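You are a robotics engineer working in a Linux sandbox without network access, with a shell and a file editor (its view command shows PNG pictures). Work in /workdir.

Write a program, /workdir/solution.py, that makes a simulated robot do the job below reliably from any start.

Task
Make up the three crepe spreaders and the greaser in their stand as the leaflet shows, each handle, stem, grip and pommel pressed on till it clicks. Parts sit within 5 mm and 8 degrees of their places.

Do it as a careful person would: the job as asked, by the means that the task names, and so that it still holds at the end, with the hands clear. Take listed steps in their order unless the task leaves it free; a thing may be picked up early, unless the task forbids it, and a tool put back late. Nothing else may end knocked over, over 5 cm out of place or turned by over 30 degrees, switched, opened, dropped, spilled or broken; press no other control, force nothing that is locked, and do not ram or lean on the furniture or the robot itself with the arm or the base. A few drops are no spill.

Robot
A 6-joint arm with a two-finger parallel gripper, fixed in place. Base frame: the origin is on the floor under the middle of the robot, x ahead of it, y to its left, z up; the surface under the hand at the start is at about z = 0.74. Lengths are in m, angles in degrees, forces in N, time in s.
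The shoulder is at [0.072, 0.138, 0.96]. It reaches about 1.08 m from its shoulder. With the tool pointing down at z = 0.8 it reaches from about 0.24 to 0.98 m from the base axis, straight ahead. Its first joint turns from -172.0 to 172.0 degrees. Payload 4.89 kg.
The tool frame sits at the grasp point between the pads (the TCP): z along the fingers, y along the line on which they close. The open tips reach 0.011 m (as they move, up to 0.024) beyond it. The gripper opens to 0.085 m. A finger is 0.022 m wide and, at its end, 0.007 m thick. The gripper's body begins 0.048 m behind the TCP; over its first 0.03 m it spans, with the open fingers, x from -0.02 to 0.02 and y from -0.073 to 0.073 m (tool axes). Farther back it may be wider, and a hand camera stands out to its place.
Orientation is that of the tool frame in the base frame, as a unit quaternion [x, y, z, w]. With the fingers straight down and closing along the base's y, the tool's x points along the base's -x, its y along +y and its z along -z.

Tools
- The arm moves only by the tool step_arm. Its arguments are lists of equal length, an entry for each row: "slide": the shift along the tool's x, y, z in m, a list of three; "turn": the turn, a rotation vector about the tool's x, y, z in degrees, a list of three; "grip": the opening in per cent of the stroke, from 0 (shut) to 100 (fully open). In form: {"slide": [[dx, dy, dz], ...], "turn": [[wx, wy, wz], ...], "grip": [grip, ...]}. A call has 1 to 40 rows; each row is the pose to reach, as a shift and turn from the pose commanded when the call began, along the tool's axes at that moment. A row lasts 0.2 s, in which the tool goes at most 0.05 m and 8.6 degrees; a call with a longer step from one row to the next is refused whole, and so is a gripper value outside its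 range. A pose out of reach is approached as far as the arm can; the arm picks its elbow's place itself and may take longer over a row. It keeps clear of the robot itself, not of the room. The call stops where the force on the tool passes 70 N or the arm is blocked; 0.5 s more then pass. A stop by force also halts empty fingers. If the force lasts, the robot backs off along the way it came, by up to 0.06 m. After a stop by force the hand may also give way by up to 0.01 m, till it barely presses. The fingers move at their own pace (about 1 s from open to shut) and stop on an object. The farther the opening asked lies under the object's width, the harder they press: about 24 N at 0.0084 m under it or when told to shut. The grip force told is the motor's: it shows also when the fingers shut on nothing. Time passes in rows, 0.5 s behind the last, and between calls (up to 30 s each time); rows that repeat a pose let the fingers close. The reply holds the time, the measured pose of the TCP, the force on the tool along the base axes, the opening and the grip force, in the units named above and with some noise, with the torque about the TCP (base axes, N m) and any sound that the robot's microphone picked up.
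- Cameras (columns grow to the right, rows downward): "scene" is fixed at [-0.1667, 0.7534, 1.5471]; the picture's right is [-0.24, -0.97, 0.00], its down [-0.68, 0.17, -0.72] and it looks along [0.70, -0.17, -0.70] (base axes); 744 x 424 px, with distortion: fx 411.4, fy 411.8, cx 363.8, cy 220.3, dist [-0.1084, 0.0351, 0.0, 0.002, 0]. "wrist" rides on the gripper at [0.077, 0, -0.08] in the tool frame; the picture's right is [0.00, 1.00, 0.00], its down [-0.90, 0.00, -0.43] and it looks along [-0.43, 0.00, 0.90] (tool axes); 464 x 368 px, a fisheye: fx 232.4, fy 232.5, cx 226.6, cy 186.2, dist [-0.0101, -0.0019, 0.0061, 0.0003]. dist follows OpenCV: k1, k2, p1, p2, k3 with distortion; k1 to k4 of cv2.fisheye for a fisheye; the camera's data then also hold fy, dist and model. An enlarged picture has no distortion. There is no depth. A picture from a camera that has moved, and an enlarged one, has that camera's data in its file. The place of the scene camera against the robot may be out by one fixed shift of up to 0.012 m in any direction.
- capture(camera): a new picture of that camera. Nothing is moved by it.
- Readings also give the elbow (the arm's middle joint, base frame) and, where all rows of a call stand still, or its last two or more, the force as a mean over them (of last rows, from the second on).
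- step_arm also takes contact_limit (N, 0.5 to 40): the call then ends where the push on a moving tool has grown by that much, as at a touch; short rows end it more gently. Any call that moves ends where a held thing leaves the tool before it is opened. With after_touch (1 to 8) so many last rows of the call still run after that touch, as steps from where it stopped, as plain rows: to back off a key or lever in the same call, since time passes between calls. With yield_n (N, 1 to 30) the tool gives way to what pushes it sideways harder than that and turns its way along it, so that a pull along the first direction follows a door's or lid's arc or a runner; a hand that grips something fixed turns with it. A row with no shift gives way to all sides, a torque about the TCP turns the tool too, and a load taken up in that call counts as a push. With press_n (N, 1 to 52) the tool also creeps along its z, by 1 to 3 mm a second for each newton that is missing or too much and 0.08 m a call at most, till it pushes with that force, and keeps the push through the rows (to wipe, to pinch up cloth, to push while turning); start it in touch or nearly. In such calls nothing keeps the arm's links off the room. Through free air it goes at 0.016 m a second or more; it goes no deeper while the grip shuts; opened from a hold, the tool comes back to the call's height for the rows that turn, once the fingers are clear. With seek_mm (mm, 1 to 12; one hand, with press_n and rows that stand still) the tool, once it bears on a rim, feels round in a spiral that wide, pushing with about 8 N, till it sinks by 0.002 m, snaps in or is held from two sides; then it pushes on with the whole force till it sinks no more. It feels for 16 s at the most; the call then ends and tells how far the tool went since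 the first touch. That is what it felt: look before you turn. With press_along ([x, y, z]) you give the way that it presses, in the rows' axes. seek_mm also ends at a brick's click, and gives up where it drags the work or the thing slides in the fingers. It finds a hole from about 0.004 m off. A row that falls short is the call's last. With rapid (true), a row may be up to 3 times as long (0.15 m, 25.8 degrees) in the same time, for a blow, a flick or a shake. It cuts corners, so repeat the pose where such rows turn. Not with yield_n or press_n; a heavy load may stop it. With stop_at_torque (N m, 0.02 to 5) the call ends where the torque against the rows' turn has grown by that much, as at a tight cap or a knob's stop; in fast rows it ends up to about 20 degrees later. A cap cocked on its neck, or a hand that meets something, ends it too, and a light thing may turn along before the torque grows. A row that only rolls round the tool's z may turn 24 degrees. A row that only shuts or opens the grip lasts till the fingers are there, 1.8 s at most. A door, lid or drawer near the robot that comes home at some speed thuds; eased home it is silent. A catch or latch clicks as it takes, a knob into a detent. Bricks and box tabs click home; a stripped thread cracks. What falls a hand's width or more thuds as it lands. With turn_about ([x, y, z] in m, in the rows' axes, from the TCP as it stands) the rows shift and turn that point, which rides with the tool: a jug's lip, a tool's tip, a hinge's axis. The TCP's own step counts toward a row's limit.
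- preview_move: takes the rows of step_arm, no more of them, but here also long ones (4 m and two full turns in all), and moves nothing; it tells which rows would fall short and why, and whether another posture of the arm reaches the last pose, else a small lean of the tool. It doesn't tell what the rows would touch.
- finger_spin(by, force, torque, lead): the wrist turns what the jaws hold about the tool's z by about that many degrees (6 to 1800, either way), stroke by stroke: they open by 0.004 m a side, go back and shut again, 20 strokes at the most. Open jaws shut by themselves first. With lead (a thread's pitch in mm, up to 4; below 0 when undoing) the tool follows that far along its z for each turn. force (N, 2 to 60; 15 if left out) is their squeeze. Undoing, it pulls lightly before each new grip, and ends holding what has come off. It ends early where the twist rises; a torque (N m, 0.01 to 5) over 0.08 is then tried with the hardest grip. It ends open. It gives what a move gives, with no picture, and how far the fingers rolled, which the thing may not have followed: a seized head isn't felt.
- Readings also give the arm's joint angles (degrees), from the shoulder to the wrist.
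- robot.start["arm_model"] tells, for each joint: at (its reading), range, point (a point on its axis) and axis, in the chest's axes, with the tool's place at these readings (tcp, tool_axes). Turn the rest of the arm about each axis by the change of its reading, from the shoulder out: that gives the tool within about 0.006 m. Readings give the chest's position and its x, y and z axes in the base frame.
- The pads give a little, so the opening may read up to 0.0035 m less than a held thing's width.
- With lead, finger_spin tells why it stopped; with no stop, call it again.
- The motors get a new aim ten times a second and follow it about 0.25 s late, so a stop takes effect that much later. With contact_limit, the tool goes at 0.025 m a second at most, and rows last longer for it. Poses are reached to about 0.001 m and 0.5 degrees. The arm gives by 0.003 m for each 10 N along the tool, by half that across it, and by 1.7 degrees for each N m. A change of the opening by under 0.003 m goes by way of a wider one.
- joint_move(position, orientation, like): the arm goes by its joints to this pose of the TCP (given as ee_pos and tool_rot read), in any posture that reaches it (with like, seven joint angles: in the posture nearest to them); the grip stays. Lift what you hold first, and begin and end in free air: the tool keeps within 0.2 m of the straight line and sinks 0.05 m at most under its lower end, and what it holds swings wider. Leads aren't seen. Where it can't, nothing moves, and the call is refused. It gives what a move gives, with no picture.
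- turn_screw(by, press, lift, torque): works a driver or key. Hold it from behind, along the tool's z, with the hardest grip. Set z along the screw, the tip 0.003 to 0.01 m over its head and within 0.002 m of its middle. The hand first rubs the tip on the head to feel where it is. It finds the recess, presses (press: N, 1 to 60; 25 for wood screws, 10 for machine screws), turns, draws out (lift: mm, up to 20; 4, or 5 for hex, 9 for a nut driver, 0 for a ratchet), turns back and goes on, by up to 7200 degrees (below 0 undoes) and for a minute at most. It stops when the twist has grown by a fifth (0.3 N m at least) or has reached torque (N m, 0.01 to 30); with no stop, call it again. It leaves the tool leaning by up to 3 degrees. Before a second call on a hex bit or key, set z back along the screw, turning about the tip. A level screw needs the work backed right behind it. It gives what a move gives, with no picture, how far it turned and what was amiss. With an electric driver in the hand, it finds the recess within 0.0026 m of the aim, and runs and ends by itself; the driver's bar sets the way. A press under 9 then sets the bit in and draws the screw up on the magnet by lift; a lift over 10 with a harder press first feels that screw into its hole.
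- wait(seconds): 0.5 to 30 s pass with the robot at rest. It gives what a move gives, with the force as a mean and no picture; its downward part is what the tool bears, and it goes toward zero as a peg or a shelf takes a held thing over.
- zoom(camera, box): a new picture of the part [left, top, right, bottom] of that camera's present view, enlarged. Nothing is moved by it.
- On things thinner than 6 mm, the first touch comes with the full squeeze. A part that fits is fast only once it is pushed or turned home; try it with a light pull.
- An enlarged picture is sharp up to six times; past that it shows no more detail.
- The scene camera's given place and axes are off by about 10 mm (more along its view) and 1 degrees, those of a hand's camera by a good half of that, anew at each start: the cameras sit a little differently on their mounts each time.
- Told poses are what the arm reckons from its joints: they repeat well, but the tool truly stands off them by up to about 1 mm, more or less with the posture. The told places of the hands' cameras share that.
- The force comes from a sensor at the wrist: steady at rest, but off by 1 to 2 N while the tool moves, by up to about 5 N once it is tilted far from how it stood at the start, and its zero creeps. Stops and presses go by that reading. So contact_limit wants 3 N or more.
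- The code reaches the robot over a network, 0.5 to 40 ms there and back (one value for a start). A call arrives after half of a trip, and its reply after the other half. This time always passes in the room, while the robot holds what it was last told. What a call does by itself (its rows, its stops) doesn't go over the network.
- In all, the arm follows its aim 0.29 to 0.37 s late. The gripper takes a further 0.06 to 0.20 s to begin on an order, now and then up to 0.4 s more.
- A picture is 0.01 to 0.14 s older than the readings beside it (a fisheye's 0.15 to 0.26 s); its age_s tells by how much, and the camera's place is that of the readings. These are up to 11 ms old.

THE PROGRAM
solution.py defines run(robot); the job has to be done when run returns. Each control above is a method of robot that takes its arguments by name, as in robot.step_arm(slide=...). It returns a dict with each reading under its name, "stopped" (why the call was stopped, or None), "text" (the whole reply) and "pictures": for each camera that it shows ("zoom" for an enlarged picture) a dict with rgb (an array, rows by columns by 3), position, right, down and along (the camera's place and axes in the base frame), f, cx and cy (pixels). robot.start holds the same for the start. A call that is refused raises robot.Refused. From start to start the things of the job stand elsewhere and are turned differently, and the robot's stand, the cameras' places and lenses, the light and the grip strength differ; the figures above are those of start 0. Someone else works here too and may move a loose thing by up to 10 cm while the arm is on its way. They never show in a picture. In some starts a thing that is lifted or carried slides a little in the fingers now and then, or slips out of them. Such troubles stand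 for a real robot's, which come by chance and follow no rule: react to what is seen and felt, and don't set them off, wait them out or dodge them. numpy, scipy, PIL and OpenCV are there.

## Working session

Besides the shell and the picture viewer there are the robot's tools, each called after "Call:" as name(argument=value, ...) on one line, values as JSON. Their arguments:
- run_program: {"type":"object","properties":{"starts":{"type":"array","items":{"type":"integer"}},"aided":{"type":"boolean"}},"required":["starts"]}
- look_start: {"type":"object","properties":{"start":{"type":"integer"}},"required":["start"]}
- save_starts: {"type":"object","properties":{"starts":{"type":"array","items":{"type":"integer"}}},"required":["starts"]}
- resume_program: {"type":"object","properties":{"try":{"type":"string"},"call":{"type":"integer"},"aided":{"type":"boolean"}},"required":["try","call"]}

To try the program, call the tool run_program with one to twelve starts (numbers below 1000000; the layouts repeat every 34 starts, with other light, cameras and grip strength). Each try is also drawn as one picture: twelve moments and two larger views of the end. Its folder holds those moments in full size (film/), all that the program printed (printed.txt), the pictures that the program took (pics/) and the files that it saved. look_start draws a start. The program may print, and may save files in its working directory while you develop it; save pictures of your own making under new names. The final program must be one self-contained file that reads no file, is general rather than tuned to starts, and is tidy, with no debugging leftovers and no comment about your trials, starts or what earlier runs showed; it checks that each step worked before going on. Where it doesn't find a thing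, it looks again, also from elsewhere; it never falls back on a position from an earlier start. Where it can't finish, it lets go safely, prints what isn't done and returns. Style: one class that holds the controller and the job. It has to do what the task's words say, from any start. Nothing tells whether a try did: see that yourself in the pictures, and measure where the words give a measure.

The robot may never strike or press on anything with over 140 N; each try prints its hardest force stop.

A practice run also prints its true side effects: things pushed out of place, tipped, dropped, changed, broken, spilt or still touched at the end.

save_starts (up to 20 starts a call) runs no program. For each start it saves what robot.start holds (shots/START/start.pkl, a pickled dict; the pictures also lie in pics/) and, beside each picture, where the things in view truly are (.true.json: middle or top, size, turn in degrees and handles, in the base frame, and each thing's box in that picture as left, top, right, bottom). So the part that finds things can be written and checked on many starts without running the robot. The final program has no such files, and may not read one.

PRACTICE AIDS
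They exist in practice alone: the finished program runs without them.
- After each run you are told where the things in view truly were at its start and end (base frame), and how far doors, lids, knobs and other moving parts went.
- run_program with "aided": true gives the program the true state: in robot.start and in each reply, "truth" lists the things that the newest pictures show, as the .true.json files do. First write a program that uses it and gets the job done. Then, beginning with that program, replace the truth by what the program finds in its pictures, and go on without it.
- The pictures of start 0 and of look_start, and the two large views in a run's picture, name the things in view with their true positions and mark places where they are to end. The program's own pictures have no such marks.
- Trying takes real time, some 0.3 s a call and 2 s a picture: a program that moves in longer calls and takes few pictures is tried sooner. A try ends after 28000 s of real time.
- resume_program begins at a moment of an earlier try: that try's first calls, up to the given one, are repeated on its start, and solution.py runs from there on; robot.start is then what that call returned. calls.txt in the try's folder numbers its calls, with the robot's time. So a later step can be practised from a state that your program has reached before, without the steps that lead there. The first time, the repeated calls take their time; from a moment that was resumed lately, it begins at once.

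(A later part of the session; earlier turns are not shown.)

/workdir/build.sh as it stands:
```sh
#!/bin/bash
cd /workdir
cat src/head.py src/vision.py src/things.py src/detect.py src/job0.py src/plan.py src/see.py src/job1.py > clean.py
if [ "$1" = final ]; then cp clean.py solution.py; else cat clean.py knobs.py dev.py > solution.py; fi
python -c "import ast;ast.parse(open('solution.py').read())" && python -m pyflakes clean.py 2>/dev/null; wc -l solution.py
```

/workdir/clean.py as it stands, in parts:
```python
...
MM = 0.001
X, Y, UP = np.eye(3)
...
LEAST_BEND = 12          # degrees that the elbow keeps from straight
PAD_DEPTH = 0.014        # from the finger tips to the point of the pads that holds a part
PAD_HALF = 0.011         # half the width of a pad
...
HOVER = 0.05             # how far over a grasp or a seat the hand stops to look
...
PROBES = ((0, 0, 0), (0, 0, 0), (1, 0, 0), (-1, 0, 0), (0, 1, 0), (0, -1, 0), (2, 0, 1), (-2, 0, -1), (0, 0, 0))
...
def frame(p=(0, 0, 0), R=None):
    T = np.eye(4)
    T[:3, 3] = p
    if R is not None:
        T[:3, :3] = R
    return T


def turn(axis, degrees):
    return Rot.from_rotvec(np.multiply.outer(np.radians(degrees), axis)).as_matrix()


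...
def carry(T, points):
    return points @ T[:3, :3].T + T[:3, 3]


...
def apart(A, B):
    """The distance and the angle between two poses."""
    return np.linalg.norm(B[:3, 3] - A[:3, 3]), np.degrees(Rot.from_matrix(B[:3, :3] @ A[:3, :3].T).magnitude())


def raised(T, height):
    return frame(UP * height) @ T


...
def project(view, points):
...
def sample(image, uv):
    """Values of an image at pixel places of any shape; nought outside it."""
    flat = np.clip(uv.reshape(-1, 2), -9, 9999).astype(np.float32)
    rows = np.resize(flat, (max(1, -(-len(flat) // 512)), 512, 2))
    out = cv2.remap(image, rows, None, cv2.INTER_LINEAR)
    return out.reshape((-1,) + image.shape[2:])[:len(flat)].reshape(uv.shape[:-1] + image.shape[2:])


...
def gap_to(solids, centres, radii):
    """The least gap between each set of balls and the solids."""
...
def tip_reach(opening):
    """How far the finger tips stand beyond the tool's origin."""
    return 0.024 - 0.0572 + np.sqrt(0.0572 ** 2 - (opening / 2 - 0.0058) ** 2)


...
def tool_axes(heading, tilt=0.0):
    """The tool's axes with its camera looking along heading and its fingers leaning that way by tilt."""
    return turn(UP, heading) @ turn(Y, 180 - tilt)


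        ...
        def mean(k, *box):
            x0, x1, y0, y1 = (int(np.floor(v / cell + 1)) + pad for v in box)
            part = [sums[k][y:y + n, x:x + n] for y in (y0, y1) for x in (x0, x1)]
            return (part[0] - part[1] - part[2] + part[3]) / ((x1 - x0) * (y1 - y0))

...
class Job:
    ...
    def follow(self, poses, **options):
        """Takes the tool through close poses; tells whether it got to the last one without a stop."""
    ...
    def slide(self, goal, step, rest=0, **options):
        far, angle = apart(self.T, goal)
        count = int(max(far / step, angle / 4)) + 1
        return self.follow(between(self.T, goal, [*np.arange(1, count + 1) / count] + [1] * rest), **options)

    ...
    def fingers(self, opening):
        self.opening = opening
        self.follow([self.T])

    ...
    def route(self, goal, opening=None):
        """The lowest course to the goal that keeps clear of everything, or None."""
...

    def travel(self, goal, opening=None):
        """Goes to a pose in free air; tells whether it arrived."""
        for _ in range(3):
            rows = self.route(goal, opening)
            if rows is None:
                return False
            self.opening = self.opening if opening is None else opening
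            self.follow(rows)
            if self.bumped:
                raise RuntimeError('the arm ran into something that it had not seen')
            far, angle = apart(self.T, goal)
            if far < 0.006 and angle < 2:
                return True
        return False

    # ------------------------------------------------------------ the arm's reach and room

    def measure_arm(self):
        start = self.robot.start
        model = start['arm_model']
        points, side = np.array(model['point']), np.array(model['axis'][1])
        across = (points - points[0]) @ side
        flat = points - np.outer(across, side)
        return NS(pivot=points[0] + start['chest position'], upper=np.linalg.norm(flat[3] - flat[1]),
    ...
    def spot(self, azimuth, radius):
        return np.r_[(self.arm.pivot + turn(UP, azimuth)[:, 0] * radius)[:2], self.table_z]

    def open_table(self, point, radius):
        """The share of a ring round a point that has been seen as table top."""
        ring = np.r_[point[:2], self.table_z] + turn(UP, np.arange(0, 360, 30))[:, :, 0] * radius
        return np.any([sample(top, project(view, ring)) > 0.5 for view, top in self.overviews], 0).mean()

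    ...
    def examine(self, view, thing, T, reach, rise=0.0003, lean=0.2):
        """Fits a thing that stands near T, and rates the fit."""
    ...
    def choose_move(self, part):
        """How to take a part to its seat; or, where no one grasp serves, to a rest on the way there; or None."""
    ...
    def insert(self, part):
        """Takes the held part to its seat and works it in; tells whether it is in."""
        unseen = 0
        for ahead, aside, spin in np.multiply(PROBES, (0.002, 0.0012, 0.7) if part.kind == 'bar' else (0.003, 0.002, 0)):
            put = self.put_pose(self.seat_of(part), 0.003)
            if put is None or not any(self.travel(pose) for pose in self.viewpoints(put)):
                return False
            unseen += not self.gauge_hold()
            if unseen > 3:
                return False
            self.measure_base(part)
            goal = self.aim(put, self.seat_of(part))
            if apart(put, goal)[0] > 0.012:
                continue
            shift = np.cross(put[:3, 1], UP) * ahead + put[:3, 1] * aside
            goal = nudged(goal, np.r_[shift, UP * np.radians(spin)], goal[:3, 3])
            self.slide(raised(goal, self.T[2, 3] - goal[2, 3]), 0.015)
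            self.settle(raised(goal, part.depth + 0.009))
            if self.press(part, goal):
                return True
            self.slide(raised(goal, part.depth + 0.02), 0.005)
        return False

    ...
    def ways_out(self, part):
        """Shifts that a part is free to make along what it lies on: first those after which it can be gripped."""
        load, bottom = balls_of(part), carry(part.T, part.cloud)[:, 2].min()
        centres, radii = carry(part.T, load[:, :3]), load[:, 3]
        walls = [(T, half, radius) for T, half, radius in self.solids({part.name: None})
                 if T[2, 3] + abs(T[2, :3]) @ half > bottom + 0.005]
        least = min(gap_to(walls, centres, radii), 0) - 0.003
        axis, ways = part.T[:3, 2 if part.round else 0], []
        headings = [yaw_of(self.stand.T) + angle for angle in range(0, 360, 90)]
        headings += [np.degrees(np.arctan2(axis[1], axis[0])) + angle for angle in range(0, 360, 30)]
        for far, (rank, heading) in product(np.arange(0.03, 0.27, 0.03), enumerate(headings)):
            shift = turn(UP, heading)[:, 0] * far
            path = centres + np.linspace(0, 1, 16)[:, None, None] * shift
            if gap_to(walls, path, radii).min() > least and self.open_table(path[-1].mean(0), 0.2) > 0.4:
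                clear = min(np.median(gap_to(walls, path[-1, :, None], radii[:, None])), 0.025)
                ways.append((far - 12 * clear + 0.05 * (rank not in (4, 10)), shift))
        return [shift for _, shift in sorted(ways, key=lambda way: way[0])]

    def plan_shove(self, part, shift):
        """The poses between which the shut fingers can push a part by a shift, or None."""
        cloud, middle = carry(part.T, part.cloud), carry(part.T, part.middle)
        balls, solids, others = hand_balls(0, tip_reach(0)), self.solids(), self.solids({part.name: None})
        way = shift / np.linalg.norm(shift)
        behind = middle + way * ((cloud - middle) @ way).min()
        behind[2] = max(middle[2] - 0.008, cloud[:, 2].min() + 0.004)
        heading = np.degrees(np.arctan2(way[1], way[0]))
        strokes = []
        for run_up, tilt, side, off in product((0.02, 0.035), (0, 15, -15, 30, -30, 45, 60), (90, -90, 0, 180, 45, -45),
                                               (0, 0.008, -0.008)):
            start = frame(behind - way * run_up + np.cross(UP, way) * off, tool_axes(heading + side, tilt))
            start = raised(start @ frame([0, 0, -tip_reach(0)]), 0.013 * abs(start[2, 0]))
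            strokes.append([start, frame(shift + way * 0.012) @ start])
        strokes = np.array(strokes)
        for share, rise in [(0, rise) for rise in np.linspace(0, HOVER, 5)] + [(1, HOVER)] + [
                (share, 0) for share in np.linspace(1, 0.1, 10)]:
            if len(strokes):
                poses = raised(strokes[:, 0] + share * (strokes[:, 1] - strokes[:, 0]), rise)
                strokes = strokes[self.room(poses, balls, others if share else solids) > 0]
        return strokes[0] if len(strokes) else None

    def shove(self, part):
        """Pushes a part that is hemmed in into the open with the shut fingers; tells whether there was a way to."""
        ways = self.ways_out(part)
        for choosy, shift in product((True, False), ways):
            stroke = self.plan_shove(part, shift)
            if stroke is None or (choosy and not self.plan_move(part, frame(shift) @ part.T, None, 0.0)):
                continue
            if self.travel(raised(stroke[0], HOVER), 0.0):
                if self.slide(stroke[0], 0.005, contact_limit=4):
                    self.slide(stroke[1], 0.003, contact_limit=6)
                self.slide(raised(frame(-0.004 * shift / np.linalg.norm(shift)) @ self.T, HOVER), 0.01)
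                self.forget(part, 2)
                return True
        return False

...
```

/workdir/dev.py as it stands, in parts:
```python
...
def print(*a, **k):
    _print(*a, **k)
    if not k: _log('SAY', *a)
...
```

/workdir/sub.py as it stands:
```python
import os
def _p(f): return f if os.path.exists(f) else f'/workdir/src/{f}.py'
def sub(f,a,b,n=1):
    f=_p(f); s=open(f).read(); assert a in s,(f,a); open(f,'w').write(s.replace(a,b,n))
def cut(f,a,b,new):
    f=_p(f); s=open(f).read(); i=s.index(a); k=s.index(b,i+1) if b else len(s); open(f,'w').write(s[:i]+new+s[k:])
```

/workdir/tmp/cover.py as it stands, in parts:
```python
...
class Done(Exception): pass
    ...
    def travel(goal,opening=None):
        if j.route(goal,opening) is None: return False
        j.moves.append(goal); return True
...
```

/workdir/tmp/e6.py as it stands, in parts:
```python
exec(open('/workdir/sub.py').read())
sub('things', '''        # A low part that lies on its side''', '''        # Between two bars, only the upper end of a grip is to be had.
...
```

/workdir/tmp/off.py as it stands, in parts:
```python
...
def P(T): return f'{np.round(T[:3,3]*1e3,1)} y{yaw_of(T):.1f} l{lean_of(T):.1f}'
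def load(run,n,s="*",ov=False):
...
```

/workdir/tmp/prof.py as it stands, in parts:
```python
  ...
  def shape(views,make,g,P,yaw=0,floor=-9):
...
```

```bash
cd /workdir && cat > tmp/ed.py <<'EOF'
exec(open('/workdir/sub.py').read())
cut('job0','    def travel(self, goal, opening=None):','    # ------------------------------------------------------------ the arm','''    def travel(self, goal, opening=None):
        """Goes to a pose in free air; tells whether it arrived. Out of a tight place, the fingers open afterwards."""
        for _ in range(3):
            rows = self.route(goal, opening)
            if rows is None:
                arrived = opening is not None and opening > self.opening and self.travel(goal)
                if arrived:
                    self.fingers(opening)
                return arrived
            self.opening = self.opening if opening is None else opening
            self.follow(rows)
            if self.bumped:
                raise RuntimeError('the arm ran into something that it had not seen')
            far, angle = apart(self.T, goal)
            if far < 0.006 and angle < 2:
                return True
        return False

''')
sub('job1','''        for run_up, tilt, side, off in product((0.02, 0.035), (0, 15, -15, 30, -30, 45, 60), (90, -90, 0, 180, 45, -45),
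                                               (0, 0.008, -0.008)):
            start = frame(behind - way * run_up + np.cross(UP, way) * off, tool_axes(heading + side, tilt))
            start = raised(start @ frame([0, 0, -tip_reach(0)]), 0.013 * abs(start[2, 0]))
            strokes.append([start, frame(shift + way * 0.012) @ start])
        strokes = np.array(strokes)
        for share, rise in [(0, rise) for rise in np.linspace(0, HOVER, 5)] + [(1, HOVER)] + [
                (share, 0) for share in np.linspace(1, 0.1, 10)]:
''','''        leans = [*turn(Y, [0, -15, 15, -30, 30, -45, -60]), *turn(X, [20, -20, 35, -35])]
        for run_up, lean, side, off in product((0.02, 0.035), leans, (90, -90, 0, 180, 45, -45), (0, 0.008, -0.008)):
            start = frame(behind - way * run_up + np.cross(UP, way) * off, tool_axes(heading + side) @ lean)
            start = raised(start @ frame([0, 0, -tip_reach(0)]), abs(start[2, :2]) @ [0.013, 0.008])
            strokes.append([start, frame(shift + way * 0.012) @ start])
        strokes = np.array(strokes)
        for share, rise in [*product([0], np.linspace(0, HOVER, 5)), *product(np.linspace(1, 0.1, 10), [0])]:
''')
sub('job1','''                    self.slide(stroke[1], 0.003, contact_limit=6)
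                self.slide(raised(frame(-0.004 * shift / np.linalg.norm(shift)) @ self.T, HOVER), 0.01)
''','''                    self.slide(stroke[1], 0.003, contact_limit=6)
                    self.slide(stroke[0], 0.005, contact_limit=6)
                self.slide(raised(self.T, HOVER), 0.01)
''')
EOF
python tmp/ed.py && ./build.sh && (timeout 550 python tmp/cover.py "long handle" 1 40 table > tmp/c1.txt 2>&1 & timeout 550 python tmp/cover.py "red grip" 1 40 stand > tmp/c2.txt 2>&1; wait; cat tmp/c1.txt tmp/c2.txt)
```

```text
Traceback (most recent call last):
  File "/workdir/tmp/ed.py", line 2, in <module>
    cut('job0','    def travel(self, goal, opening=None):','    # ------------------------------------------------------------ the arm','''    def travel(self, goal, opening=None):
    ~~~^^^^^^^^^^^^^^^^^^^^^^^^^^^^^^^^^^^^^^^^^^^^^^^^^^^^^^^^^^^^^^^^^^^^^^^^^^^^^^^^^^^^^^^^^^^^^^^^^^^^^^^^^^^^^^^^^^^^^^^^^^^^^^^^^^^^^^^^^^^^^^^^^^^^^^^^^^^^^^^^^^^^^^^^^^^^^
  File "<string>", line 6, in cut
ValueError: substring not found
```

```bash
cd /workdir && sed -i "s|'    # ------------------------------------------------------------ the arm',|None,|" tmp/ed.py && python - <<'EOF'
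s=open('/workdir/tmp/ed.py').read()
s=s.replace("        return False\n\n''')\nsub('job1','''        for run_up","        return False\n''')\nsub('job1','''        for run_up",1)
open('/workdir/tmp/ed.py','w').write(s)
EOF
python tmp/ed.py && ./build.sh && tail -22 src/job0.py && head -3 src/plan.py && (timeout 550 python tmp/cover.py "long handle" 1 40 table > tmp/c1.txt 2>&1 & timeout 550 python tmp/cover.py "red grip" 1 40 stand > tmp/c2.txt 2>&1; wait; cat tmp/c1.txt tmp/c2.txt)
```

```text
1990 solution.py
                best = (spare, rows)
            if best[0] >= 0:
                break
        return best[1]

    def travel(self, goal, opening=None):
        """Goes to a pose in free air; tells whether it arrived. Out of a tight place, the fingers open afterwards."""
        for _ in range(3):
            rows = self.route(goal, opening)
            if rows is None:
                arrived = opening is not None and opening > self.opening and self.travel(goal)
                if arrived:
                    self.fingers(opening)
                return arrived
            self.opening = self.opening if opening is None else opening
            self.follow(rows)
            if self.bumped:
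                raise RuntimeError('the arm ran into something that it had not seen')
            far, angle = apart(self.T, goal)
            if far < 0.006 and angle < 2:
                return True
        return False
    # ------------------------------------------------------------ the arm's reach and room

    def measure_arm(self):
76 [365. -14.   6.] up [-1.  0.  0.] ['shove12', 'ok-after'] 8s
75 [-17. 124.   6.] up [-1.  0.  0.] ['shove18', 'ok-after'] 5s
long handle table {'ok': 38, 'ok-after': 2}
76 [-86.  61.  49.] up [-0.  0. -1.] ['shove12', 'ok-after'] 10s
70 [-81.  66.  49.] up [-0.  0. -1.] ['shove3', 'ok-after'] 8s
73 [-90. -21.  49.] up [0. 0. 1.] ['shove3', 'shove3', 'ok-after'] 18s
74 [-81.  81.  49.] up [-0.  0. -1.] ['shove3', 'shove27', 'ok-after'] 10s
red grip stand {'ok': 36, 'ok-after': 4}
```

```bash
cd /workdir && sed -i '$a\\' src/job0.py && ./build.sh && cat > tmp/e84.py <<'EOF'
exec(open('/workdir/tmp/off.py').read())
def dry(j):
    j.moves=[]
    def travel(goal,opening=None):
        if j.route(goal,opening) is None: return False
        j.moves.append(goal); return True
    j.travel=travel; j.slide=lambda goal,*a,**k:(j.moves.append(goal),True)[1]
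for run,v,s,st,name in ((20,118,84,113,'red grip'),(20,104,82,102,'long handle')):
    j,_=load(run,v,s,True); dry(j); part=j.by[name]
    part.T=pickle.load(open(f'/workdir/runs/{run:03d}_start{s}/v/study{st:03d}.pk','rb'))['found'][name]
    for step in range(5):
        print(name,(carry(np.linalg.inv(j.stand.T)@part.T,part.middle)*1e3).round(), 'ways',len(j.ways_out(part)))
        plan,rest=j.choose_move(part)
        if plan: print('plan',plan.daring,plan.cost,P(plan.pick))
        if plan and plan.daring<=0.002: break
        was=part.T; j.moves=[]
        if j.shove(part):
            d=(j.moves[2][:3,3]-j.moves[1][:3,3]); d*=1-0.012/np.linalg.norm(d); part.T=frame(d)@was; print('shove',d*1e3,P(j.moves[1]))
        else: print('no shove'); break
EOF
python tmp/e84.py
```

```text
1991 solution.py
red grip [-85. -29.  45.] ways 28
shove [-26.95 -13.17   0.  ] [719.6 271.9 802.9] y71.0 l165.0
red grip [-76.  -1.  45.] ways 22
shove [21.68 20.73  0.  ] [632.2 190.7 800.6] y-46.3 l145.0
red grip [-76. -31.  45.] ways 33
shove [65.04 62.2   0.  ] [666.8 234.8 803.6] y43.7 l150.0
red grip [ -76. -121.   45.] ways 111
plan 0.0 8.905614771422592 [758.6 305.5 798.3] y146.0 l128.7
long handle [ 64. 290.   6.] ways 102
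shove [26.51 14.05  0.  ] [722.4 595.1 769.4] y-62.1 l165.0
long handle [ 73. 319.   6.] ways 95
shove [21.27 21.16  0.  ] [769.7 596.9 770.2] y-90.1 l150.0
long handle [ 73. 349.   6.] ways 79
no shove
```

```bash
cd /workdir && cat > tmp/ed.py <<'EOF'
exec(open('/workdir/sub.py').read())
sub('job1','''            if gap_to(walls, path, radii).min() > least and self.open_table(path[-1].mean(0), 0.2) > 0.4:
''','''            first, last = np.linalg.norm((path[[0, -1]].mean(1) - self.arm.pivot)[:, :2], axis=1)
            in_reach = last < max(first, EASY_REACH) and self.open_table(path[-1].mean(0), 0.2) > 0.4
            if in_reach and gap_to(walls, path, radii).min() > least:
''')
sub('head','''PAD_DEPTH = ''','''EASY_REACH = 0.93        # how far from the first joint the hand can still point straight down
PAD_DEPTH = ''')
EOF
python tmp/ed.py && ./build.sh && cat > tmp/leaf.py <<'EOF'
exec(open('/workdir/tmp/off.py').read())
ims=[]
for run,s in [(19,k) for k in range(70,80)]+[(20,k) for k in range(80,88)]:
    best=None
    for n in range(3,7):
        j,v=load(run,n,s)
        if j.leaflet.T is None and j.stand.T is not None: best=v
    j,_=load(run,20,s); v=best; v.T=v.told@j.mount
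    c=carry(j.leaflet.T,np.array([[-210,37.5,265],[210,37.5,265],[210,-96.5,0],[-210,-96.5,0]])*MM)
    H=cv2.getPerspectiveTransform(project(v,c).astype(np.float32),np.float32([[0,0],[320,0],[320,226],[0,226]]))
    im=cv2.warpPerspective(v.rgb.astype(np.uint8)[...,::-1],H,(320,226)); cv2.putText(im,str(s),(290,15),0,0.5,(0,0,255),2); ims.append(im)
ims+=[ims[0]*0]*2
cv2.imwrite('/workdir/tmp/m.png',np.vstack([np.hstack(ims[k:k+5]) for k in range(0,20,5)]))
EOF
python tmp/leaf.py
```

```text
1994 solution.py
```

View /workdir/tmp/m.png

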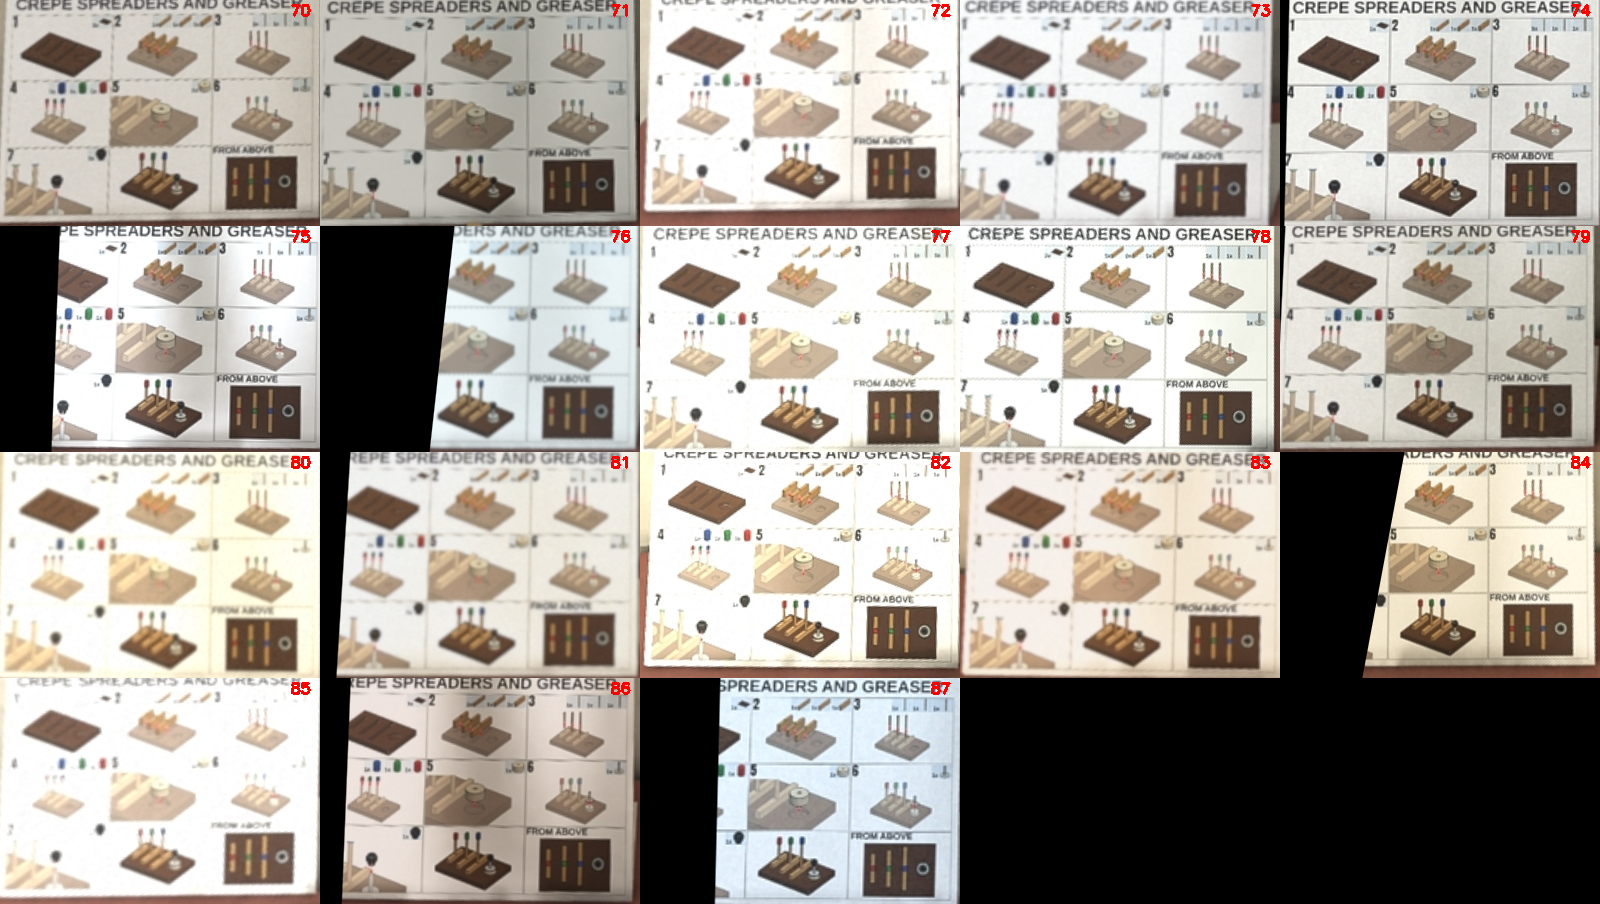

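```bash
cd /workdir && for f in src/*.py; do awk -v f=$f 'length>120 {print f":"NR": "$0}' $f; done; python - <<'EOF'
import ast,re
s=open('/workdir/clean.py').read(); t=ast.parse(s)
names=[n.name for n in ast.walk(t) if isinstance(n,ast.FunctionDef)]+[x.id for n in t.body if isinstance(n,ast.Assign) for x in ast.walk(n.targets[0]) if isinstance(x,ast.Name)]
print([n for n in names if len(re.findall(r'\b'+n+r'\b',s))<2])
attrs=set(re.findall(r'self\.(\w+) =',s)); print([a for a in attrs if len(re.findall(r'\.'+a+r'\b',s))<2])
for f in ast.walk(t):
    if isinstance(f,ast.FunctionDef):
        st={n.id for n in ast.walk(f) if isinstance(n,ast.Name) and isinstance(n.ctx,ast.Store)}|{a.arg for a in f.args.args}
        ld={n.id for n in ast.walk(f) if isinstance(n,ast.Name) and isinstance(n.ctx,ast.Load)}
        if st-ld-{'_'}: print(f.name,st-ld)
EOF
python -m pycodestyle --version; python -m pyflakes --version; grep -n -B3 -A2 "^# ---\|^    # ---" clean.py | cut -c1-100 | head -150
```

```text
src/job1.py:8:         spots = [self.spot(middle + side, radius) for side in range(-50, 51, 5) for radius in np.arange(0.45, 0.86, 0.05)]
src/job1.py:137:         for ahead, aside, spin in np.multiply(PROBES, (0.002, 0.0012, 0.7) if part.kind == 'bar' else (0.003, 0.002, 0)):
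src/plan.py:93:         """The cheapest grasp that serves at the start and at the goal, if there is one, for less than limit; or None."""
src/see.py:330:             looks = [self.examine(view, rack, rack.T @ frame(X * shift), 0.004) for shift in np.linspace(-0.024, 0.024, 7)]
src/things.py:181:     balls += [(0.083, 0, -0.092, 0.029), (0.052, 0, -0.105, 0.02), (-0.042, 0, -0.094, 0.027), (-0.042, 0, -0.112, 0.027)]
src/things.py:195:     return [np.array([(sx * x, sy * y, z) for x, y, z in piece for sx in (-1, 1)]) for piece in pieces for sy in (-1, 1)]
src/vision.py:86:     return frame(picture['position'], Rot.from_matrix(np.c_[picture['right'], picture['down'], picture['along']]).as_matrix())
src/vision.py:200:     keep = (points[:, 2] > floor) & (sample(1 - hidden, spot) > 0) & (spot.min(1) > 5) & (spot < np.subtract(hidden.shape[::-1], 6)).all(1)
['__init__']
[]
roll_of {'self'}
seat_of {'self'}
47-# Offsets (ahead, aside, spin) by which one try after another feels for a seat, in units of the p
48-PROBES = ((0, 0, 0), (0, 0, 0), (1, 0, 0), (-1, 0, 0), (0, 1, 0), (0, -1, 0), (2, 0, 1), (-2, 0, 
49-TILTS = np.arange(-172.5, 181, 7.5)
50:# ---------------------------------------------------------------- shapes
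51-
52-def lathe(*rings):
--
115-    return frame(UP * height) @ T
116-
117-
118:# ---------------------------------------------------------------- pictures
119-
120-def tints(rgb):
--
316-    return NS(T=pose, share=share, count=count)
317-
318-
319:# ---------------------------------------------------------------- the things of the job
320-
321-def new_thing(name, kind, colour, bodies, hole=None, **more):
--
479-    return np.concatenate(balls)
480-
481-
482:# ---------------------------------------------------------------- the hand
483-
484-def tip_reach(opening):
--
518-    return turn(UP, heading) @ turn(Y, 180 - tilt)
519-
520-
521:# ---------------------------------------------------------------- finding things from scratch
522-
523-def table_tint(rgb):
--
705-            poses.append(frame(place - attitude @ thing.middle, attitude))
706-    return poses[:3]
707-
708:# ---------------------------------------------------------------- the controller and the job
709-
710-class Job:
--
730-        self.table = None
731-        self.overviews = []
732-
733:    # ------------------------------------------------------------ moving
734-
735-    def note(self, reply):
--
876-                return True
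877-        return False
878-
879:    # ------------------------------------------------------------ the arm's reach and room
880-
881-    def measure_arm(self):
--
937-        poses = [(thing, (moved or {}).get(thing.name, thing.T)) for thing in self.things if thi
938-        return [solid for thing, T in poses if T is not None for solid in solids_of(thing, T)]
939-
940:    # ------------------------------------------------------------ choosing grasps
941-
942-    def seat_of(self, part):
--
987-                best = NS(pick=poses[0], width=grasp.width, opening=grasp.width + spares[0], cos
988-                limit = cost
989-        return best
990:    # ------------------------------------------------------------ looking
991-
992-    def view_of(self, picture):
--
1118-                return True
1119-        return False
1120-
1121:    # ------------------------------------------------------------ finding things
1122-
1123-    def guess_stand(self):
--
1433-        self.survey([part], part.last_seen)
1434-
1435-
1436:    # ------------------------------------------------------------ picking and placing
1437-
1438-    def free_spots(self, part):
--
1787-                print(slip)
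1788-        raise RuntimeError(f'the {part.name} would not go into its place')
1789-
1790:    # ------------------------------------------------------------ the job
1791-
1792-    def explore(self):
python3.13: No module named pycodestyle
python3.13: No module named pyflakes
```

```bash
cd /workdir && cat > tmp/ed.py <<'EOF'
exec(open('/workdir/sub.py').read())
sub('job1','''        spots = [self.spot(middle + side, radius) for side in range(-50, 51, 5) for radius in np.arange(0.45, 0.86, 0.05)]
''','''        spots = [self.spot(middle + side, far) for side in range(-50, 51, 5) for far in np.arange(0.45, 0.86, 0.05)]
''')
sub('job1','''        unseen = 0
        for ahead, aside, spin in np.multiply(PROBES, (0.002, 0.0012, 0.7) if part.kind == 'bar' else (0.003, 0.002, 0)):
''','''        unseen, play = 0, (0.002, 0.0012, 0.7) if part.kind == 'bar' else (0.003, 0.002, 0)
        for ahead, aside, spin in np.multiply(PROBES, play):
''')
sub('plan','"""The cheapest grasp that serves at the start and at the goal, if there is one, for less than limit; or None."""','"""The cheapest grasp under the cost limit that serves at the start and at the goal (if given); or None."""')
sub('see','''            looks = [self.examine(view, rack, rack.T @ frame(X * shift), 0.004) for shift in np.linspace(-0.024, 0.024, 7)]
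''','''            looks = [self.examine(view, rack, rack.T @ frame(X * x), 0.004) for x in np.linspace(-0.024, 0.024, 7)]
''')
sub('things','''    balls += [(0.083, 0, -0.092, 0.029), (0.052, 0, -0.105, 0.02), (-0.042, 0, -0.094, 0.027), (-0.042, 0, -0.112, 0.027)]
''','''    balls += [(0.083, 0, -0.092, 0.029), (0.052, 0, -0.105, 0.02)] + [(-0.042, 0, z, 0.027) for z in (-0.094, -0.112)]
''')
sub('things','''    return [np.array([(sx * x, sy * y, z) for x, y, z in piece for sx in (-1, 1)]) for piece in pieces for sy in (-1, 1)]
''','''    return [np.array([(sx * x, sy * y, z) for x, y, z in piece for sx in (-1, 1)])
            for piece in pieces for sy in (-1, 1)]
''')
sub('vision','''    return frame(picture['position'], Rot.from_matrix(np.c_[picture['right'], picture['down'], picture['along']]).as_matrix())
''','''    axes = np.c_[picture['right'], picture['down'], picture['along']]
    return frame(picture['position'], Rot.from_matrix(axes).as_matrix())
''')
sub('vision','''    keep = (points[:, 2] > floor) & (sample(1 - hidden, spot) > 0) & (spot.min(1) > 5) & (spot < np.subtract(hidden.shape[::-1], 6)).all(1)
''','''    framed = (spot.min(1) > 5) & (spot < np.subtract(hidden.shape[::-1], 6)).all(1)
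    keep = framed & (points[:, 2] > floor) & (sample(1 - hidden, spot) > 0)
''')
for f,tail in (('head',2),('vision',2),('things',2),('detect',2),('job0',1),('plan',1),('see',1),('job1',0)):
    p=f'/workdir/src/{f}.py'; s=open(p).read().strip('\n')+'\n'+'\n'*tail; open(p,'w').write(s)
EOF
python tmp/ed.py && ./build.sh && awk 'length>120' clean.py; grep -h "TRUTH MOVED" runs/01[3-9]*/log.txt runs/020*/log.txt | sed -e 's/.*TRUTH MOVED //' -e 's/ \[.*//' | sort | uniq -c | sort -rn; grep -H "TRUTH MOVED \(stand\|drilled\)" runs/*/log.txt | head -20
```

```text
2000 solution.py
     65 long handle
     51 blue grip
     42 long bar
     33 short handle
     33 medium bar
     31 short bar
     17 stand
     13 medium handle
     13 felt puck
      8 green grip
      6 black pommel
      5 greaser stem
      4 red grip
runs/018_start69/log.txt:[643s c311] TRUTH MOVED stand [624. 516. 756.] [502. 481. 756.]
runs/018_start69/log.txt:[645s c312] TRUTH MOVED stand [502. 481. 756.] [467. 489. 756.]
runs/018_start69/log.txt:[669s c326] TRUTH MOVED stand [464. 492. 756.] [407. 512. 756.]
runs/018_start69/log.txt:[674s c327] TRUTH MOVED stand [407. 512. 756.] [402. 497. 756.]
runs/018_start69/log.txt:[677s c329] TRUTH MOVED stand [402. 496. 756.] [388. 483. 756.]
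runs/018_start69/log.txt:[678s c331] TRUTH MOVED stand [388. 483. 756.] [372. 473. 756.]
runs/018_start69/log.txt:[691s c336] TRUTH MOVED stand [372. 473. 756.] [372. 469. 756.]
runs/018_start69/log.txt:[788s c374] TRUTH MOVED stand [372. 469. 756.] [371. 456. 756.]
runs/018_start69/log.txt:[791s c375] TRUTH MOVED stand [371. 456. 756.] [369. 441. 756.]
runs/018_start69/log.txt:[795s c379] TRUTH MOVED stand [369. 441. 756.] [373. 439. 756.]
runs/018_start69/log.txt:[804s c380] TRUTH MOVED stand [373. 439. 756.] [405. 470. 756.]
runs/018_start69/log.txt:[808s c381] TRUTH MOVED stand [405. 470. 756.] [412. 471. 756.]
runs/018_start69/log.txt:[810s c382] TRUTH MOVED stand [412. 471. 756.] [418. 473. 756.]
runs/018_start69/log.txt:[836s c393] TRUTH MOVED stand [418. 473. 756.] [443. 441. 756.]
runs/018_start69/log.txt:[879s c412] TRUTH MOVED stand [443. 441. 756.] [410. 497. 756.]
runs/018_start69/log.txt:[897s c419] TRUTH MOVED stand [410. 497. 756.] [412. 475. 756.]
runs/018_start69/log.txt:[904s c420] TRUTH MOVED stand [412. 475. 756.] [455. 430. 756.]
```

```bash
cd /workdir && grep -H "TRUTH MOVED" runs/019*/log.txt runs/020*/log.txt runs/01[3-7]*/log.txt | sed -e 's|runs/||' -e 's|/log.txt||' | awk -F'[][]' '{split($4,a," "); split($6,b," "); d=sqrt((a[1]-b[1])^2+(a[2]-b[2])^2); if (d>25 && a[3]==b[3]) print $0, int(d)}' | head -50
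```

```text
019_start73:[362s c209] TRUTH MOVED green grip [785. 347. 757.] [755. 291. 757.] 63
020_start84:[473s c241] TRUTH MOVED blue grip [921. 300. 757.] [944. 353. 757.] 57
020_start85:[591s c291] TRUTH MOVED felt puck [ 399. -447.  754.] [ 443. -496.  754.] 65
020_start87:[834s c354] TRUTH MOVED red grip [591. 582. 757.] [506. 635. 757.] 100
013_start18:[436s c278] TRUTH MOVED black pommel [524. 249. 756.] [434. 273. 756.] 93
014_start41:[470s c271] TRUTH MOVED black pommel [607. 152. 756.] [641. 203. 756.] 61
015_start48:[600s c347] TRUTH MOVED black pommel [701. 158. 756.] [647.  99. 756.] 79
015_start49:[530s c278] TRUTH MOVED felt puck [717. 234. 754.] [682. 170. 754.] 72
016_start50:[830s c437] TRUTH MOVED medium bar [644. 218. 812.] [641. 244. 812.] 26
016_start50:[844s c452] TRUTH MOVED medium bar [679. 252. 812.] [642. 243. 812.] 38
017_start47:[953s c443] TRUTH MOVED black pommel [699. 133. 756.] [740.  87. 756.] 61
```

```bash
cd /workdir && ./build.sh && rm -rf src_v21 && cp -r src src_v21
```

```text
2000 solution.py
```

Call:
run_program(starts=[84,102,103,104,105,106,107,108], aided=true)

```text
start 84: the program ran to its end; ended at 1038 s after 514 calls; force stops 0; side effects: none; picture: runs/021_start84/film.png
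truly, at the start (base frame, m): spreader stand middle [0.609, 0.284, 0.756], turned 134.0 degrees; short spreader bar middle [0.375, 0.708, 0.76], turned -98.0 degrees; medium spreader bar middle [0.374, 0.403, 0.76], turned -41.0 degrees; long spreader bar middle [0.563, 0.595, 0.76], turned -137.0 degrees; felt puck middle [0.779, 0.104, 0.754], turned -103.0 degrees; short spreader handle middle [0.895, 0.229, 0.81], turned -45.0 degrees; red grip middle [0.682, 0.451, 0.757], turned -158.0 degrees; medium spreader handle middle [0.813, 0.311, 0.822], turned -45.0 degrees; green grip middle [0.909, 0.102, 0.757], turned -30.0 degrees; long spreader handle middle [0.854, 0.27, 0.835], turned -45.0 degrees; blue grip middle [0.921, 0.3, 0.757], turned -111.0 degrees; greaser stem middle [0.939, 0.186, 0.797], turned -45.0 degrees; black pommel middle [0.955, 0.067, 0.756], turned -91.0 degrees
truly, at the end (base frame, m): spreader stand middle [0.609, 0.284, 0.756], turned 134.0 degrees; short spreader bar middle [0.682, 0.2, 0.774], turned -46.0 degrees; medium spreader bar middle [0.636, 0.248, 0.774], turned -46.0 degrees; long spreader bar middle [0.589, 0.296, 0.774], turned -46.0 degrees; felt puck middle [0.538, 0.35, 0.775], turned -98.0 degrees; short spreader handle middle [0.683, 0.199, 0.842], turned -45.0 degrees; red grip middle [0.683, 0.199, 0.895], turned 124.0 degrees; medium spreader handle middle [0.636, 0.248, 0.854], turned -54.0 degrees; green grip middle [0.636, 0.248, 0.92], turned 44.0 degrees; long spreader handle middle [0.59, 0.296, 0.867], turned 61.0 degrees; blue grip middle [0.59, 0.296, 0.945], turned -127.0 degrees; greaser stem middle [0.538, 0.35, 0.81], turned -46.0 degrees; black pommel middle [0.538, 0.35, 0.848], turned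 5.0 degrees
The medium bar slipped out of the fingers.
The long handle slipped out of the fingers.
The spreaders and the greaser are made up.
real 1394 cpu 76 views 170

start 102: the program ran to its end; ended at 1207 s after 653 calls; force stops 0; side effects: none; picture: runs/021_start102/film.png
truly, at the start (base frame, m): spreader stand middle [0.544, 0.544, 0.756], turned 69.0 degrees; short spreader bar middle [0.304, 0.715, 0.76], turned -71.0 degrees; medium spreader bar middle [0.392, 0.707, 0.76], turned 131.0 degrees; long spreader bar middle [0.305, 0.879, 0.76], turned -137.0 degrees; felt puck middle [0.953, 0.511, 0.754], turned 173.0 degrees; short spreader handle middle [0.86, 0.406, 0.81], turned -45.0 degrees; red grip middle [0.947, 0.303, 0.757], turned 115.0 degrees; medium spreader handle middle [0.778, 0.488, 0.822], turned -45.0 degrees; green grip middle [0.659, 0.216, 0.757], turned -118.0 degrees; long spreader handle middle [0.819, 0.447, 0.835], turned -45.0 degrees; blue grip middle [0.783, 0.288, 0.757], turned 156.0 degrees; greaser stem middle [0.904, 0.362, 0.797], turned -45.0 degrees; black pommel middle [0.705, 0.3, 0.756], turned 51.0 degrees
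truly, at the end (base frame, m): spreader stand middle [0.544, 0.544, 0.756], turned 69.0 degrees; short spreader bar middle [0.497, 0.441, 0.774], turned -111.0 degrees; medium spreader bar middle [0.522, 0.503, 0.774], turned 69.0 degrees; long spreader bar middle [0.546, 0.566, 0.774], turned 69.0 degrees; felt puck middle [0.573, 0.637, 0.775], turned 60.0 degrees; short spreader handle middle [0.497, 0.441, 0.842], turned -29.0 degrees; red grip middle [0.497, 0.441, 0.895], turned 169.0 degrees; medium spreader handle middle [0.522, 0.503, 0.854], turned -30.0 degrees; green grip middle [0.522, 0.503, 0.92], turned -86.0 degrees; long spreader handle middle [0.546, 0.566, 0.867], turned -29.0 degrees; blue grip middle [0.546, 0.566, 0.945], turned 180.0 degrees; greaser stem middle [0.573, 0.637, 0.81], turned -71.0 degrees; black pommel middle [0.573, 0.637, 0.848], turned 60.0 degrees
The long bar slipped out of the fingers.
The medium bar slipped out of the fingers.
The felt puck slipped out of the fingers.
The greaser stem slipped out of the fingers.
The spreaders and the greaser are made up.
real 1729 cpu 65 views 189

start 103: the program ran to its end; ended at 1412 s after 631 calls; force stops 0; side effects: none; picture: runs/021_start103/film.png
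truly, at the start (base frame, m): spreader stand middle [0.623, 0.514, 0.756], turned -43.0 degrees; short spreader bar middle [0.413, 0.678, 0.76], turned 143.0 degrees; medium spreader bar middle [0.47, 0.63, 0.76], turned -50.0 degrees; long spreader bar middle [0.402, 0.526, 0.76], turned -134.0 degrees; felt puck middle [0.504, 0.342, 0.754], turned -118.0 degrees; short spreader handle middle [0.916, 0.278, 0.81], turned -45.0 degrees; red grip middle [0.533, 0.26, 0.757], turned 161.0 degrees; medium spreader handle middle [0.834, 0.361, 0.822], turned -45.0 degrees; green grip middle [0.62, 0.304, 0.757], turned -155.0 degrees; long spreader handle middle [0.875, 0.32, 0.835], turned -45.0 degrees; blue grip middle [0.83, 0.614, 0.757], turned 140.0 degrees; greaser stem middle [0.959, 0.234, 0.797], turned -45.0 degrees; black pommel middle [0.766, 0.231, 0.756], turned -126.0 degrees
truly, at the end (base frame, m): spreader stand middle [0.623, 0.514, 0.756], turned -43.0 degrees; short spreader bar middle [0.545, 0.595, 0.774], turned 137.0 degrees; medium spreader bar middle [0.594, 0.55, 0.774], turned -43.0 degrees; long spreader bar middle [0.643, 0.503, 0.774], turned -43.0 degrees; felt puck middle [0.699, 0.451, 0.775], turned -21.0 degrees; short spreader handle middle [0.545, 0.595, 0.842], turned -35.0 degrees; red grip middle [0.545, 0.595, 0.895], turned 148.0 degrees; medium spreader handle middle [0.594, 0.55, 0.854], turned 134.0 degrees; green grip middle [0.594, 0.55, 0.92], turned 130.0 degrees; long spreader handle middle [0.642, 0.503, 0.867], turned -43.0 degrees; blue grip middle [0.642, 0.502, 0.945], turned 90.0 degrees; greaser stem middle [0.699, 0.451, 0.81], turned 34.0 degrees; black pommel middle [0.699, 0.451, 0.848], turned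 -17.0 degrees
The long bar slipped out of the fingers.
The medium bar slipped out of the fingers.
The long handle slipped out of the fingers.
The medium handle slipped out of the fingers.
The green grip slipped out of the fingers.
The felt puck slipped out of the fingers.
The greaser stem slipped out of the fingers.
The black pommel slipped out of the fingers.
The spreaders and the greaser are made up.
real 1871 cpu 128 views 213

start 104: the program ran to its end; ended at 989 s after 501 calls; force stops 0; side effects: rz grip short on the floor; picture: runs/021_start104/film.png
truly, at the start (base frame, m): spreader stand middle [0.472, 0.55, 0.756], turned -41.0 degrees; short spreader bar middle [0.263, 0.478, 0.76], turned -147.0 degrees; medium spreader bar middle [0.211, 0.799, 0.76], turned -61.0 degrees; long spreader bar middle [0.267, 0.74, 0.76], turned -50.0 degrees; felt puck middle [0.678, 0.241, 0.754], turned -69.0 degrees; short spreader handle middle [0.732, 0.325, 0.81], turned -52.0 degrees; red grip middle [0.449, 0.311, 0.757], turned -24.0 degrees; medium spreader handle middle [0.661, 0.417, 0.822], turned -52.0 degrees; green grip middle [0.607, 0.203, 0.757], turned 47.0 degrees; long spreader handle middle [0.697, 0.371, 0.835], turned -52.0 degrees; blue grip middle [0.779, 0.555, 0.757], turned 105.0 degrees; greaser stem middle [0.77, 0.276, 0.797], turned -52.0 degrees; black pommel middle [0.496, 0.147, 0.756], turned -31.0 degrees
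truly, at the end (base frame, m): spreader stand middle [0.472, 0.55, 0.756], turned -41.0 degrees; short spreader bar middle [0.39, 0.628, 0.774], turned 139.0 degrees; medium spreader bar middle [0.441, 0.584, 0.774], turned -41.0 degrees; long spreader bar middle [0.491, 0.54, 0.774], turned -41.0 degrees; felt puck middle [0.678, 0.241, 0.754], turned -69.0 degrees; short spreader handle middle [0.39, 0.628, 0.842], turned -146.0 degrees; red grip middle [-0.487, 0.357, 0.011], turned -71.0 degrees; medium spreader handle middle [0.441, 0.584, 0.854], turned -176.0 degrees; green grip middle [0.441, 0.584, 0.92], turned 43.0 degrees; long spreader handle middle [0.491, 0.54, 0.867], turned -33.0 degrees; blue grip middle [0.491, 0.54, 0.945], turned 102.0 degrees; greaser stem middle [0.77, 0.276, 0.797], turned -52.0 degrees; black pommel middle [0.496, 0.147, 0.756], turned -31.0 degrees
The medium handle slipped out of the fingers.
The short handle slipped out of the fingers.
The blue grip slipped out of the fingers.
The red grip slipped out of the fingers.
Stopped: not found: red grip.
Not in place: red grip, felt puck, greaser stem, black pommel.
real 1318 cpu 57 views 167

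start 105: the program ran to its end; ended at 628 s after 336 calls; force stops 0; side effects: none; picture: runs/021_start105/film.png
truly, at the start (base frame, m): spreader stand middle [0.505, 0.466, 0.756], turned 42.0 degrees; short spreader bar middle [0.443, 0.823, 0.76], turned -138.0 degrees; medium spreader bar middle [0.54, 0.774, 0.76], turned 129.0 degrees; long spreader bar middle [0.282, 0.731, 0.76], turned 46.0 degrees; felt puck middle [0.885, 0.526, 0.754], turned 45.0 degrees; short spreader handle middle [0.842, 0.404, 0.81], turned -50.0 degrees; red grip middle [0.689, 0.38, 0.757], turned 20.0 degrees; medium spreader handle middle [0.768, 0.493, 0.822], turned -50.0 degrees; green grip middle [0.964, 0.534, 0.757], turned 86.0 degrees; long spreader handle middle [0.805, 0.449, 0.835], turned -50.0 degrees; blue grip middle [0.551, 0.271, 0.757], turned -51.0 degrees; greaser stem middle [0.882, 0.357, 0.797], turned -50.0 degrees; black pommel middle [0.593, 0.671, 0.756], turned -46.0 degrees
truly, at the end (base frame, m): spreader stand middle [0.505, 0.466, 0.756], turned 42.0 degrees; short spreader bar middle [0.418, 0.396, 0.774], turned 42.0 degrees; medium spreader bar middle [0.468, 0.44, 0.774], turned 42.0 degrees; long spreader bar middle [0.517, 0.485, 0.774], turned -138.0 degrees; felt puck middle [0.574, 0.535, 0.775], turned 13.0 degrees; short spreader handle middle [0.418, 0.396, 0.842], turned -34.0 degrees; red grip middle [0.418, 0.396, 0.895], turned 31.0 degrees; medium spreader handle middle [0.468, 0.44, 0.854], turned -41.0 degrees; green grip middle [0.468, 0.44, 0.92], turned 158.0 degrees; long spreader handle middle [0.517, 0.484, 0.867], turned -41.0 degrees; blue grip middle [0.517, 0.484, 0.945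], turned -32.0 degrees; greaser stem middle [0.574, 0.535, 0.81], turned -72.0 degrees; black pommel middle [0.574, 0.535, 0.848], turned -94.0 degrees
The felt puck slipped out of the fingers.
The spreaders and the greaser are made up.
real 852 cpu 30 views 108

start 106: the program ran to its end; ended at 758 s after 383 calls; force stops 0; side effects: none; picture: runs/021_start106/film.png
truly, at the start (base frame, m): spreader stand middle [0.614, 0.583, 0.756], turned -47.0 degrees; short spreader bar middle [0.351, 0.827, 0.76], turned -27.0 degrees; medium spreader bar middle [0.442, 0.681, 0.76], turned -51.0 degrees; long spreader bar middle [0.423, 0.775, 0.76], turned 157.0 degrees; felt puck middle [0.837, 0.638, 0.754], turned -169.0 degrees; short spreader handle middle [0.902, 0.331, 0.81], turned -30.0 degrees; red grip middle [0.53, 0.265, 0.757], turned 40.0 degrees; medium spreader handle middle [0.802, 0.39, 0.822], turned -30.0 degrees; green grip middle [0.459, 0.441, 0.757], turned -115.0 degrees; long spreader handle middle [0.852, 0.36, 0.835], turned -30.0 degrees; blue grip middle [0.58, 0.403, 0.757], turned -136.0 degrees; greaser stem middle [0.956, 0.3, 0.797], turned -30.0 degrees; black pommel middle [0.703, 0.358, 0.756], turned -30.0 degrees
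truly, at the end (base frame, m): spreader stand middle [0.614, 0.583, 0.756], turned -47.0 degrees; short spreader bar middle [0.542, 0.668, 0.774], turned -47.0 degrees; medium spreader bar middle [0.587, 0.62, 0.774], turned -47.0 degrees; long spreader bar middle [0.633, 0.571, 0.774], turned 133.0 degrees; felt puck middle [0.687, 0.517, 0.775], turned 144.0 degrees; short spreader handle middle [0.542, 0.668, 0.842], turned -92.0 degrees; red grip middle [0.542, 0.668, 0.895], turned 113.0 degrees; medium spreader handle middle [0.587, 0.62, 0.854], turned -44.0 degrees; green grip middle [0.587, 0.62, 0.92], turned -155.0 degrees; long spreader handle middle [0.633, 0.571, 0.867], turned -9.0 degrees; blue grip middle [0.633, 0.571, 0.945], turned -129.0 degrees; greaser stem middle [0.687, 0.517, 0.81], turned 13.0 degrees; black pommel middle [0.687, 0.517, 0.848], turned -111.0 degrees
The short handle slipped out of the fingers.
The black pommel slipped out of the fingers.
The spreaders and the greaser are made up.
real 1019 cpu 49 views 123

start 107: the program ran to its end; ended at 733 s after 370 calls; force stops 0; side effects: none; picture: runs/021_start107/film.png
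truly, at the start (base frame, m): spreader stand middle [0.405, 0.392, 0.756], turned 50.0 degrees; short spreader bar middle [0.383, 0.784, 0.76], turned 133.0 degrees; medium spreader bar middle [0.574, 0.652, 0.76], turned 69.0 degrees; long spreader bar middle [0.154, 0.613, 0.76], turned -91.0 degrees; felt puck middle [0.501, 0.173, 0.754], turned 155.0 degrees; short spreader handle middle [0.822, 0.477, 0.81], turned -34.0 degrees; red grip middle [0.545, 0.57, 0.757], turned -178.0 degrees; medium spreader handle middle [0.725, 0.542, 0.822], turned -34.0 degrees; green grip middle [0.785, 0.347, 0.757], turned -49.0 degrees; long spreader handle middle [0.773, 0.51, 0.835], turned -34.0 degrees; blue grip middle [0.643, 0.201, 0.757], turned 73.0 degrees; greaser stem middle [0.873, 0.442, 0.797], turned -34.0 degrees; black pommel middle [0.847, 0.269, 0.756], turned -111.0 degrees
truly, at the end (base frame, m): spreader stand middle [0.405, 0.392, 0.756], turned 50.0 degrees; short spreader bar middle [0.328, 0.31, 0.774], turned 50.0 degrees; medium spreader bar middle [0.372, 0.36, 0.774], turned 50.0 degrees; long spreader bar middle [0.414, 0.412, 0.774], turned -130.0 degrees; felt puck middle [0.464, 0.471, 0.775], turned 163.0 degrees; short spreader handle middle [0.328, 0.31, 0.842], turned -33.0 degrees; red grip middle [0.328, 0.31, 0.895], turned 172.0 degrees; medium spreader handle middle [0.372, 0.36, 0.854], turned -34.0 degrees; green grip middle [0.372, 0.36, 0.92], turned -29.0 degrees; long spreader handle middle [0.414, 0.412, 0.867], turned -25.0 degrees; blue grip middle [0.414, 0.412, 0.945], turned 101.0 degrees; greaser stem middle [0.464, 0.471, 0.81], turned -122.0 degrees; black pommel middle [0.464, 0.471, 0.848], turned -124.0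 degrees
The long bar slipped out of the fingers.
The felt puck slipped out of the fingers.
The black pommel slipped out of the fingers.
The spreaders and the greaser are made up.
real 969 cpu 43 views 122

start 108: the program ran to its end; ended at 1173 s after 536 calls; force stops 0; side effects: none; picture: runs/021_start108/film.png
truly, at the start (base frame, m): spreader stand middle [0.59, 0.478, 0.756], turned 133.0 degrees; short spreader bar middle [0.249, 0.517, 0.76], turned -161.0 degrees; medium spreader bar middle [0.376, 0.573, 0.76], turned -61.0 degrees; long spreader bar middle [0.383, 0.771, 0.76], turned 163.0 degrees; felt puck middle [0.842, 0.44, 0.754], turned 140.0 degrees; short spreader handle middle [0.794, 0.223, 0.81], turned -20.0 degrees; red grip middle [0.426, 0.337, 0.757], turned -74.0 degrees; medium spreader handle middle [0.685, 0.264, 0.822], turned -20.0 degrees; green grip middle [0.822, 0.359, 0.757], turned -65.0 degrees; long spreader handle middle [0.74, 0.243, 0.835], turned -20.0 degrees; blue grip middle [0.557, 0.109, 0.757], turned -174.0 degrees; greaser stem middle [0.852, 0.201, 0.797], turned -20.0 degrees; black pommel middle [0.975, 0.304, 0.756], turned 112.0 degrees
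truly, at the end (base frame, m): spreader stand middle [0.59, 0.478, 0.756], turned 133.0 degrees; short spreader bar middle [0.661, 0.391, 0.774], turned 133.0 degrees; medium spreader bar middle [0.616, 0.441, 0.774], turned -47.0 degrees; long spreader bar middle [0.571, 0.489, 0.774], turned -47.0 degrees; felt puck middle [0.519, 0.544, 0.775], turned 123.0 degrees; short spreader handle middle [0.661, 0.391, 0.842], turned -17.0 degrees; red grip middle [0.661, 0.391, 0.895], turned -119.0 degrees; medium spreader handle middle [0.616, 0.441, 0.855], turned -149.0 degrees; green grip middle [0.616, 0.441, 0.92], turned -167.0 degrees; long spreader handle middle [0.571, 0.489, 0.867], turned 5.0 degrees; blue grip middle [0.571, 0.489, 0.945], turned -139.0 degrees; greaser stem middle [0.519, 0.544, 0.81], turned -24.0 degrees; black pommel middle [0.519, 0.544, 0.848], turned 124.0 degrees
The long bar slipped out of the fingers.
The medium bar slipped out of the fingers.
The medium handle slipped out of the fingers.
The red grip slipped out of the fingers.
The felt puck slipped out of the fingers.
The spreaders and the greaser are made up.
real 1473 cpu 76 views 171
```

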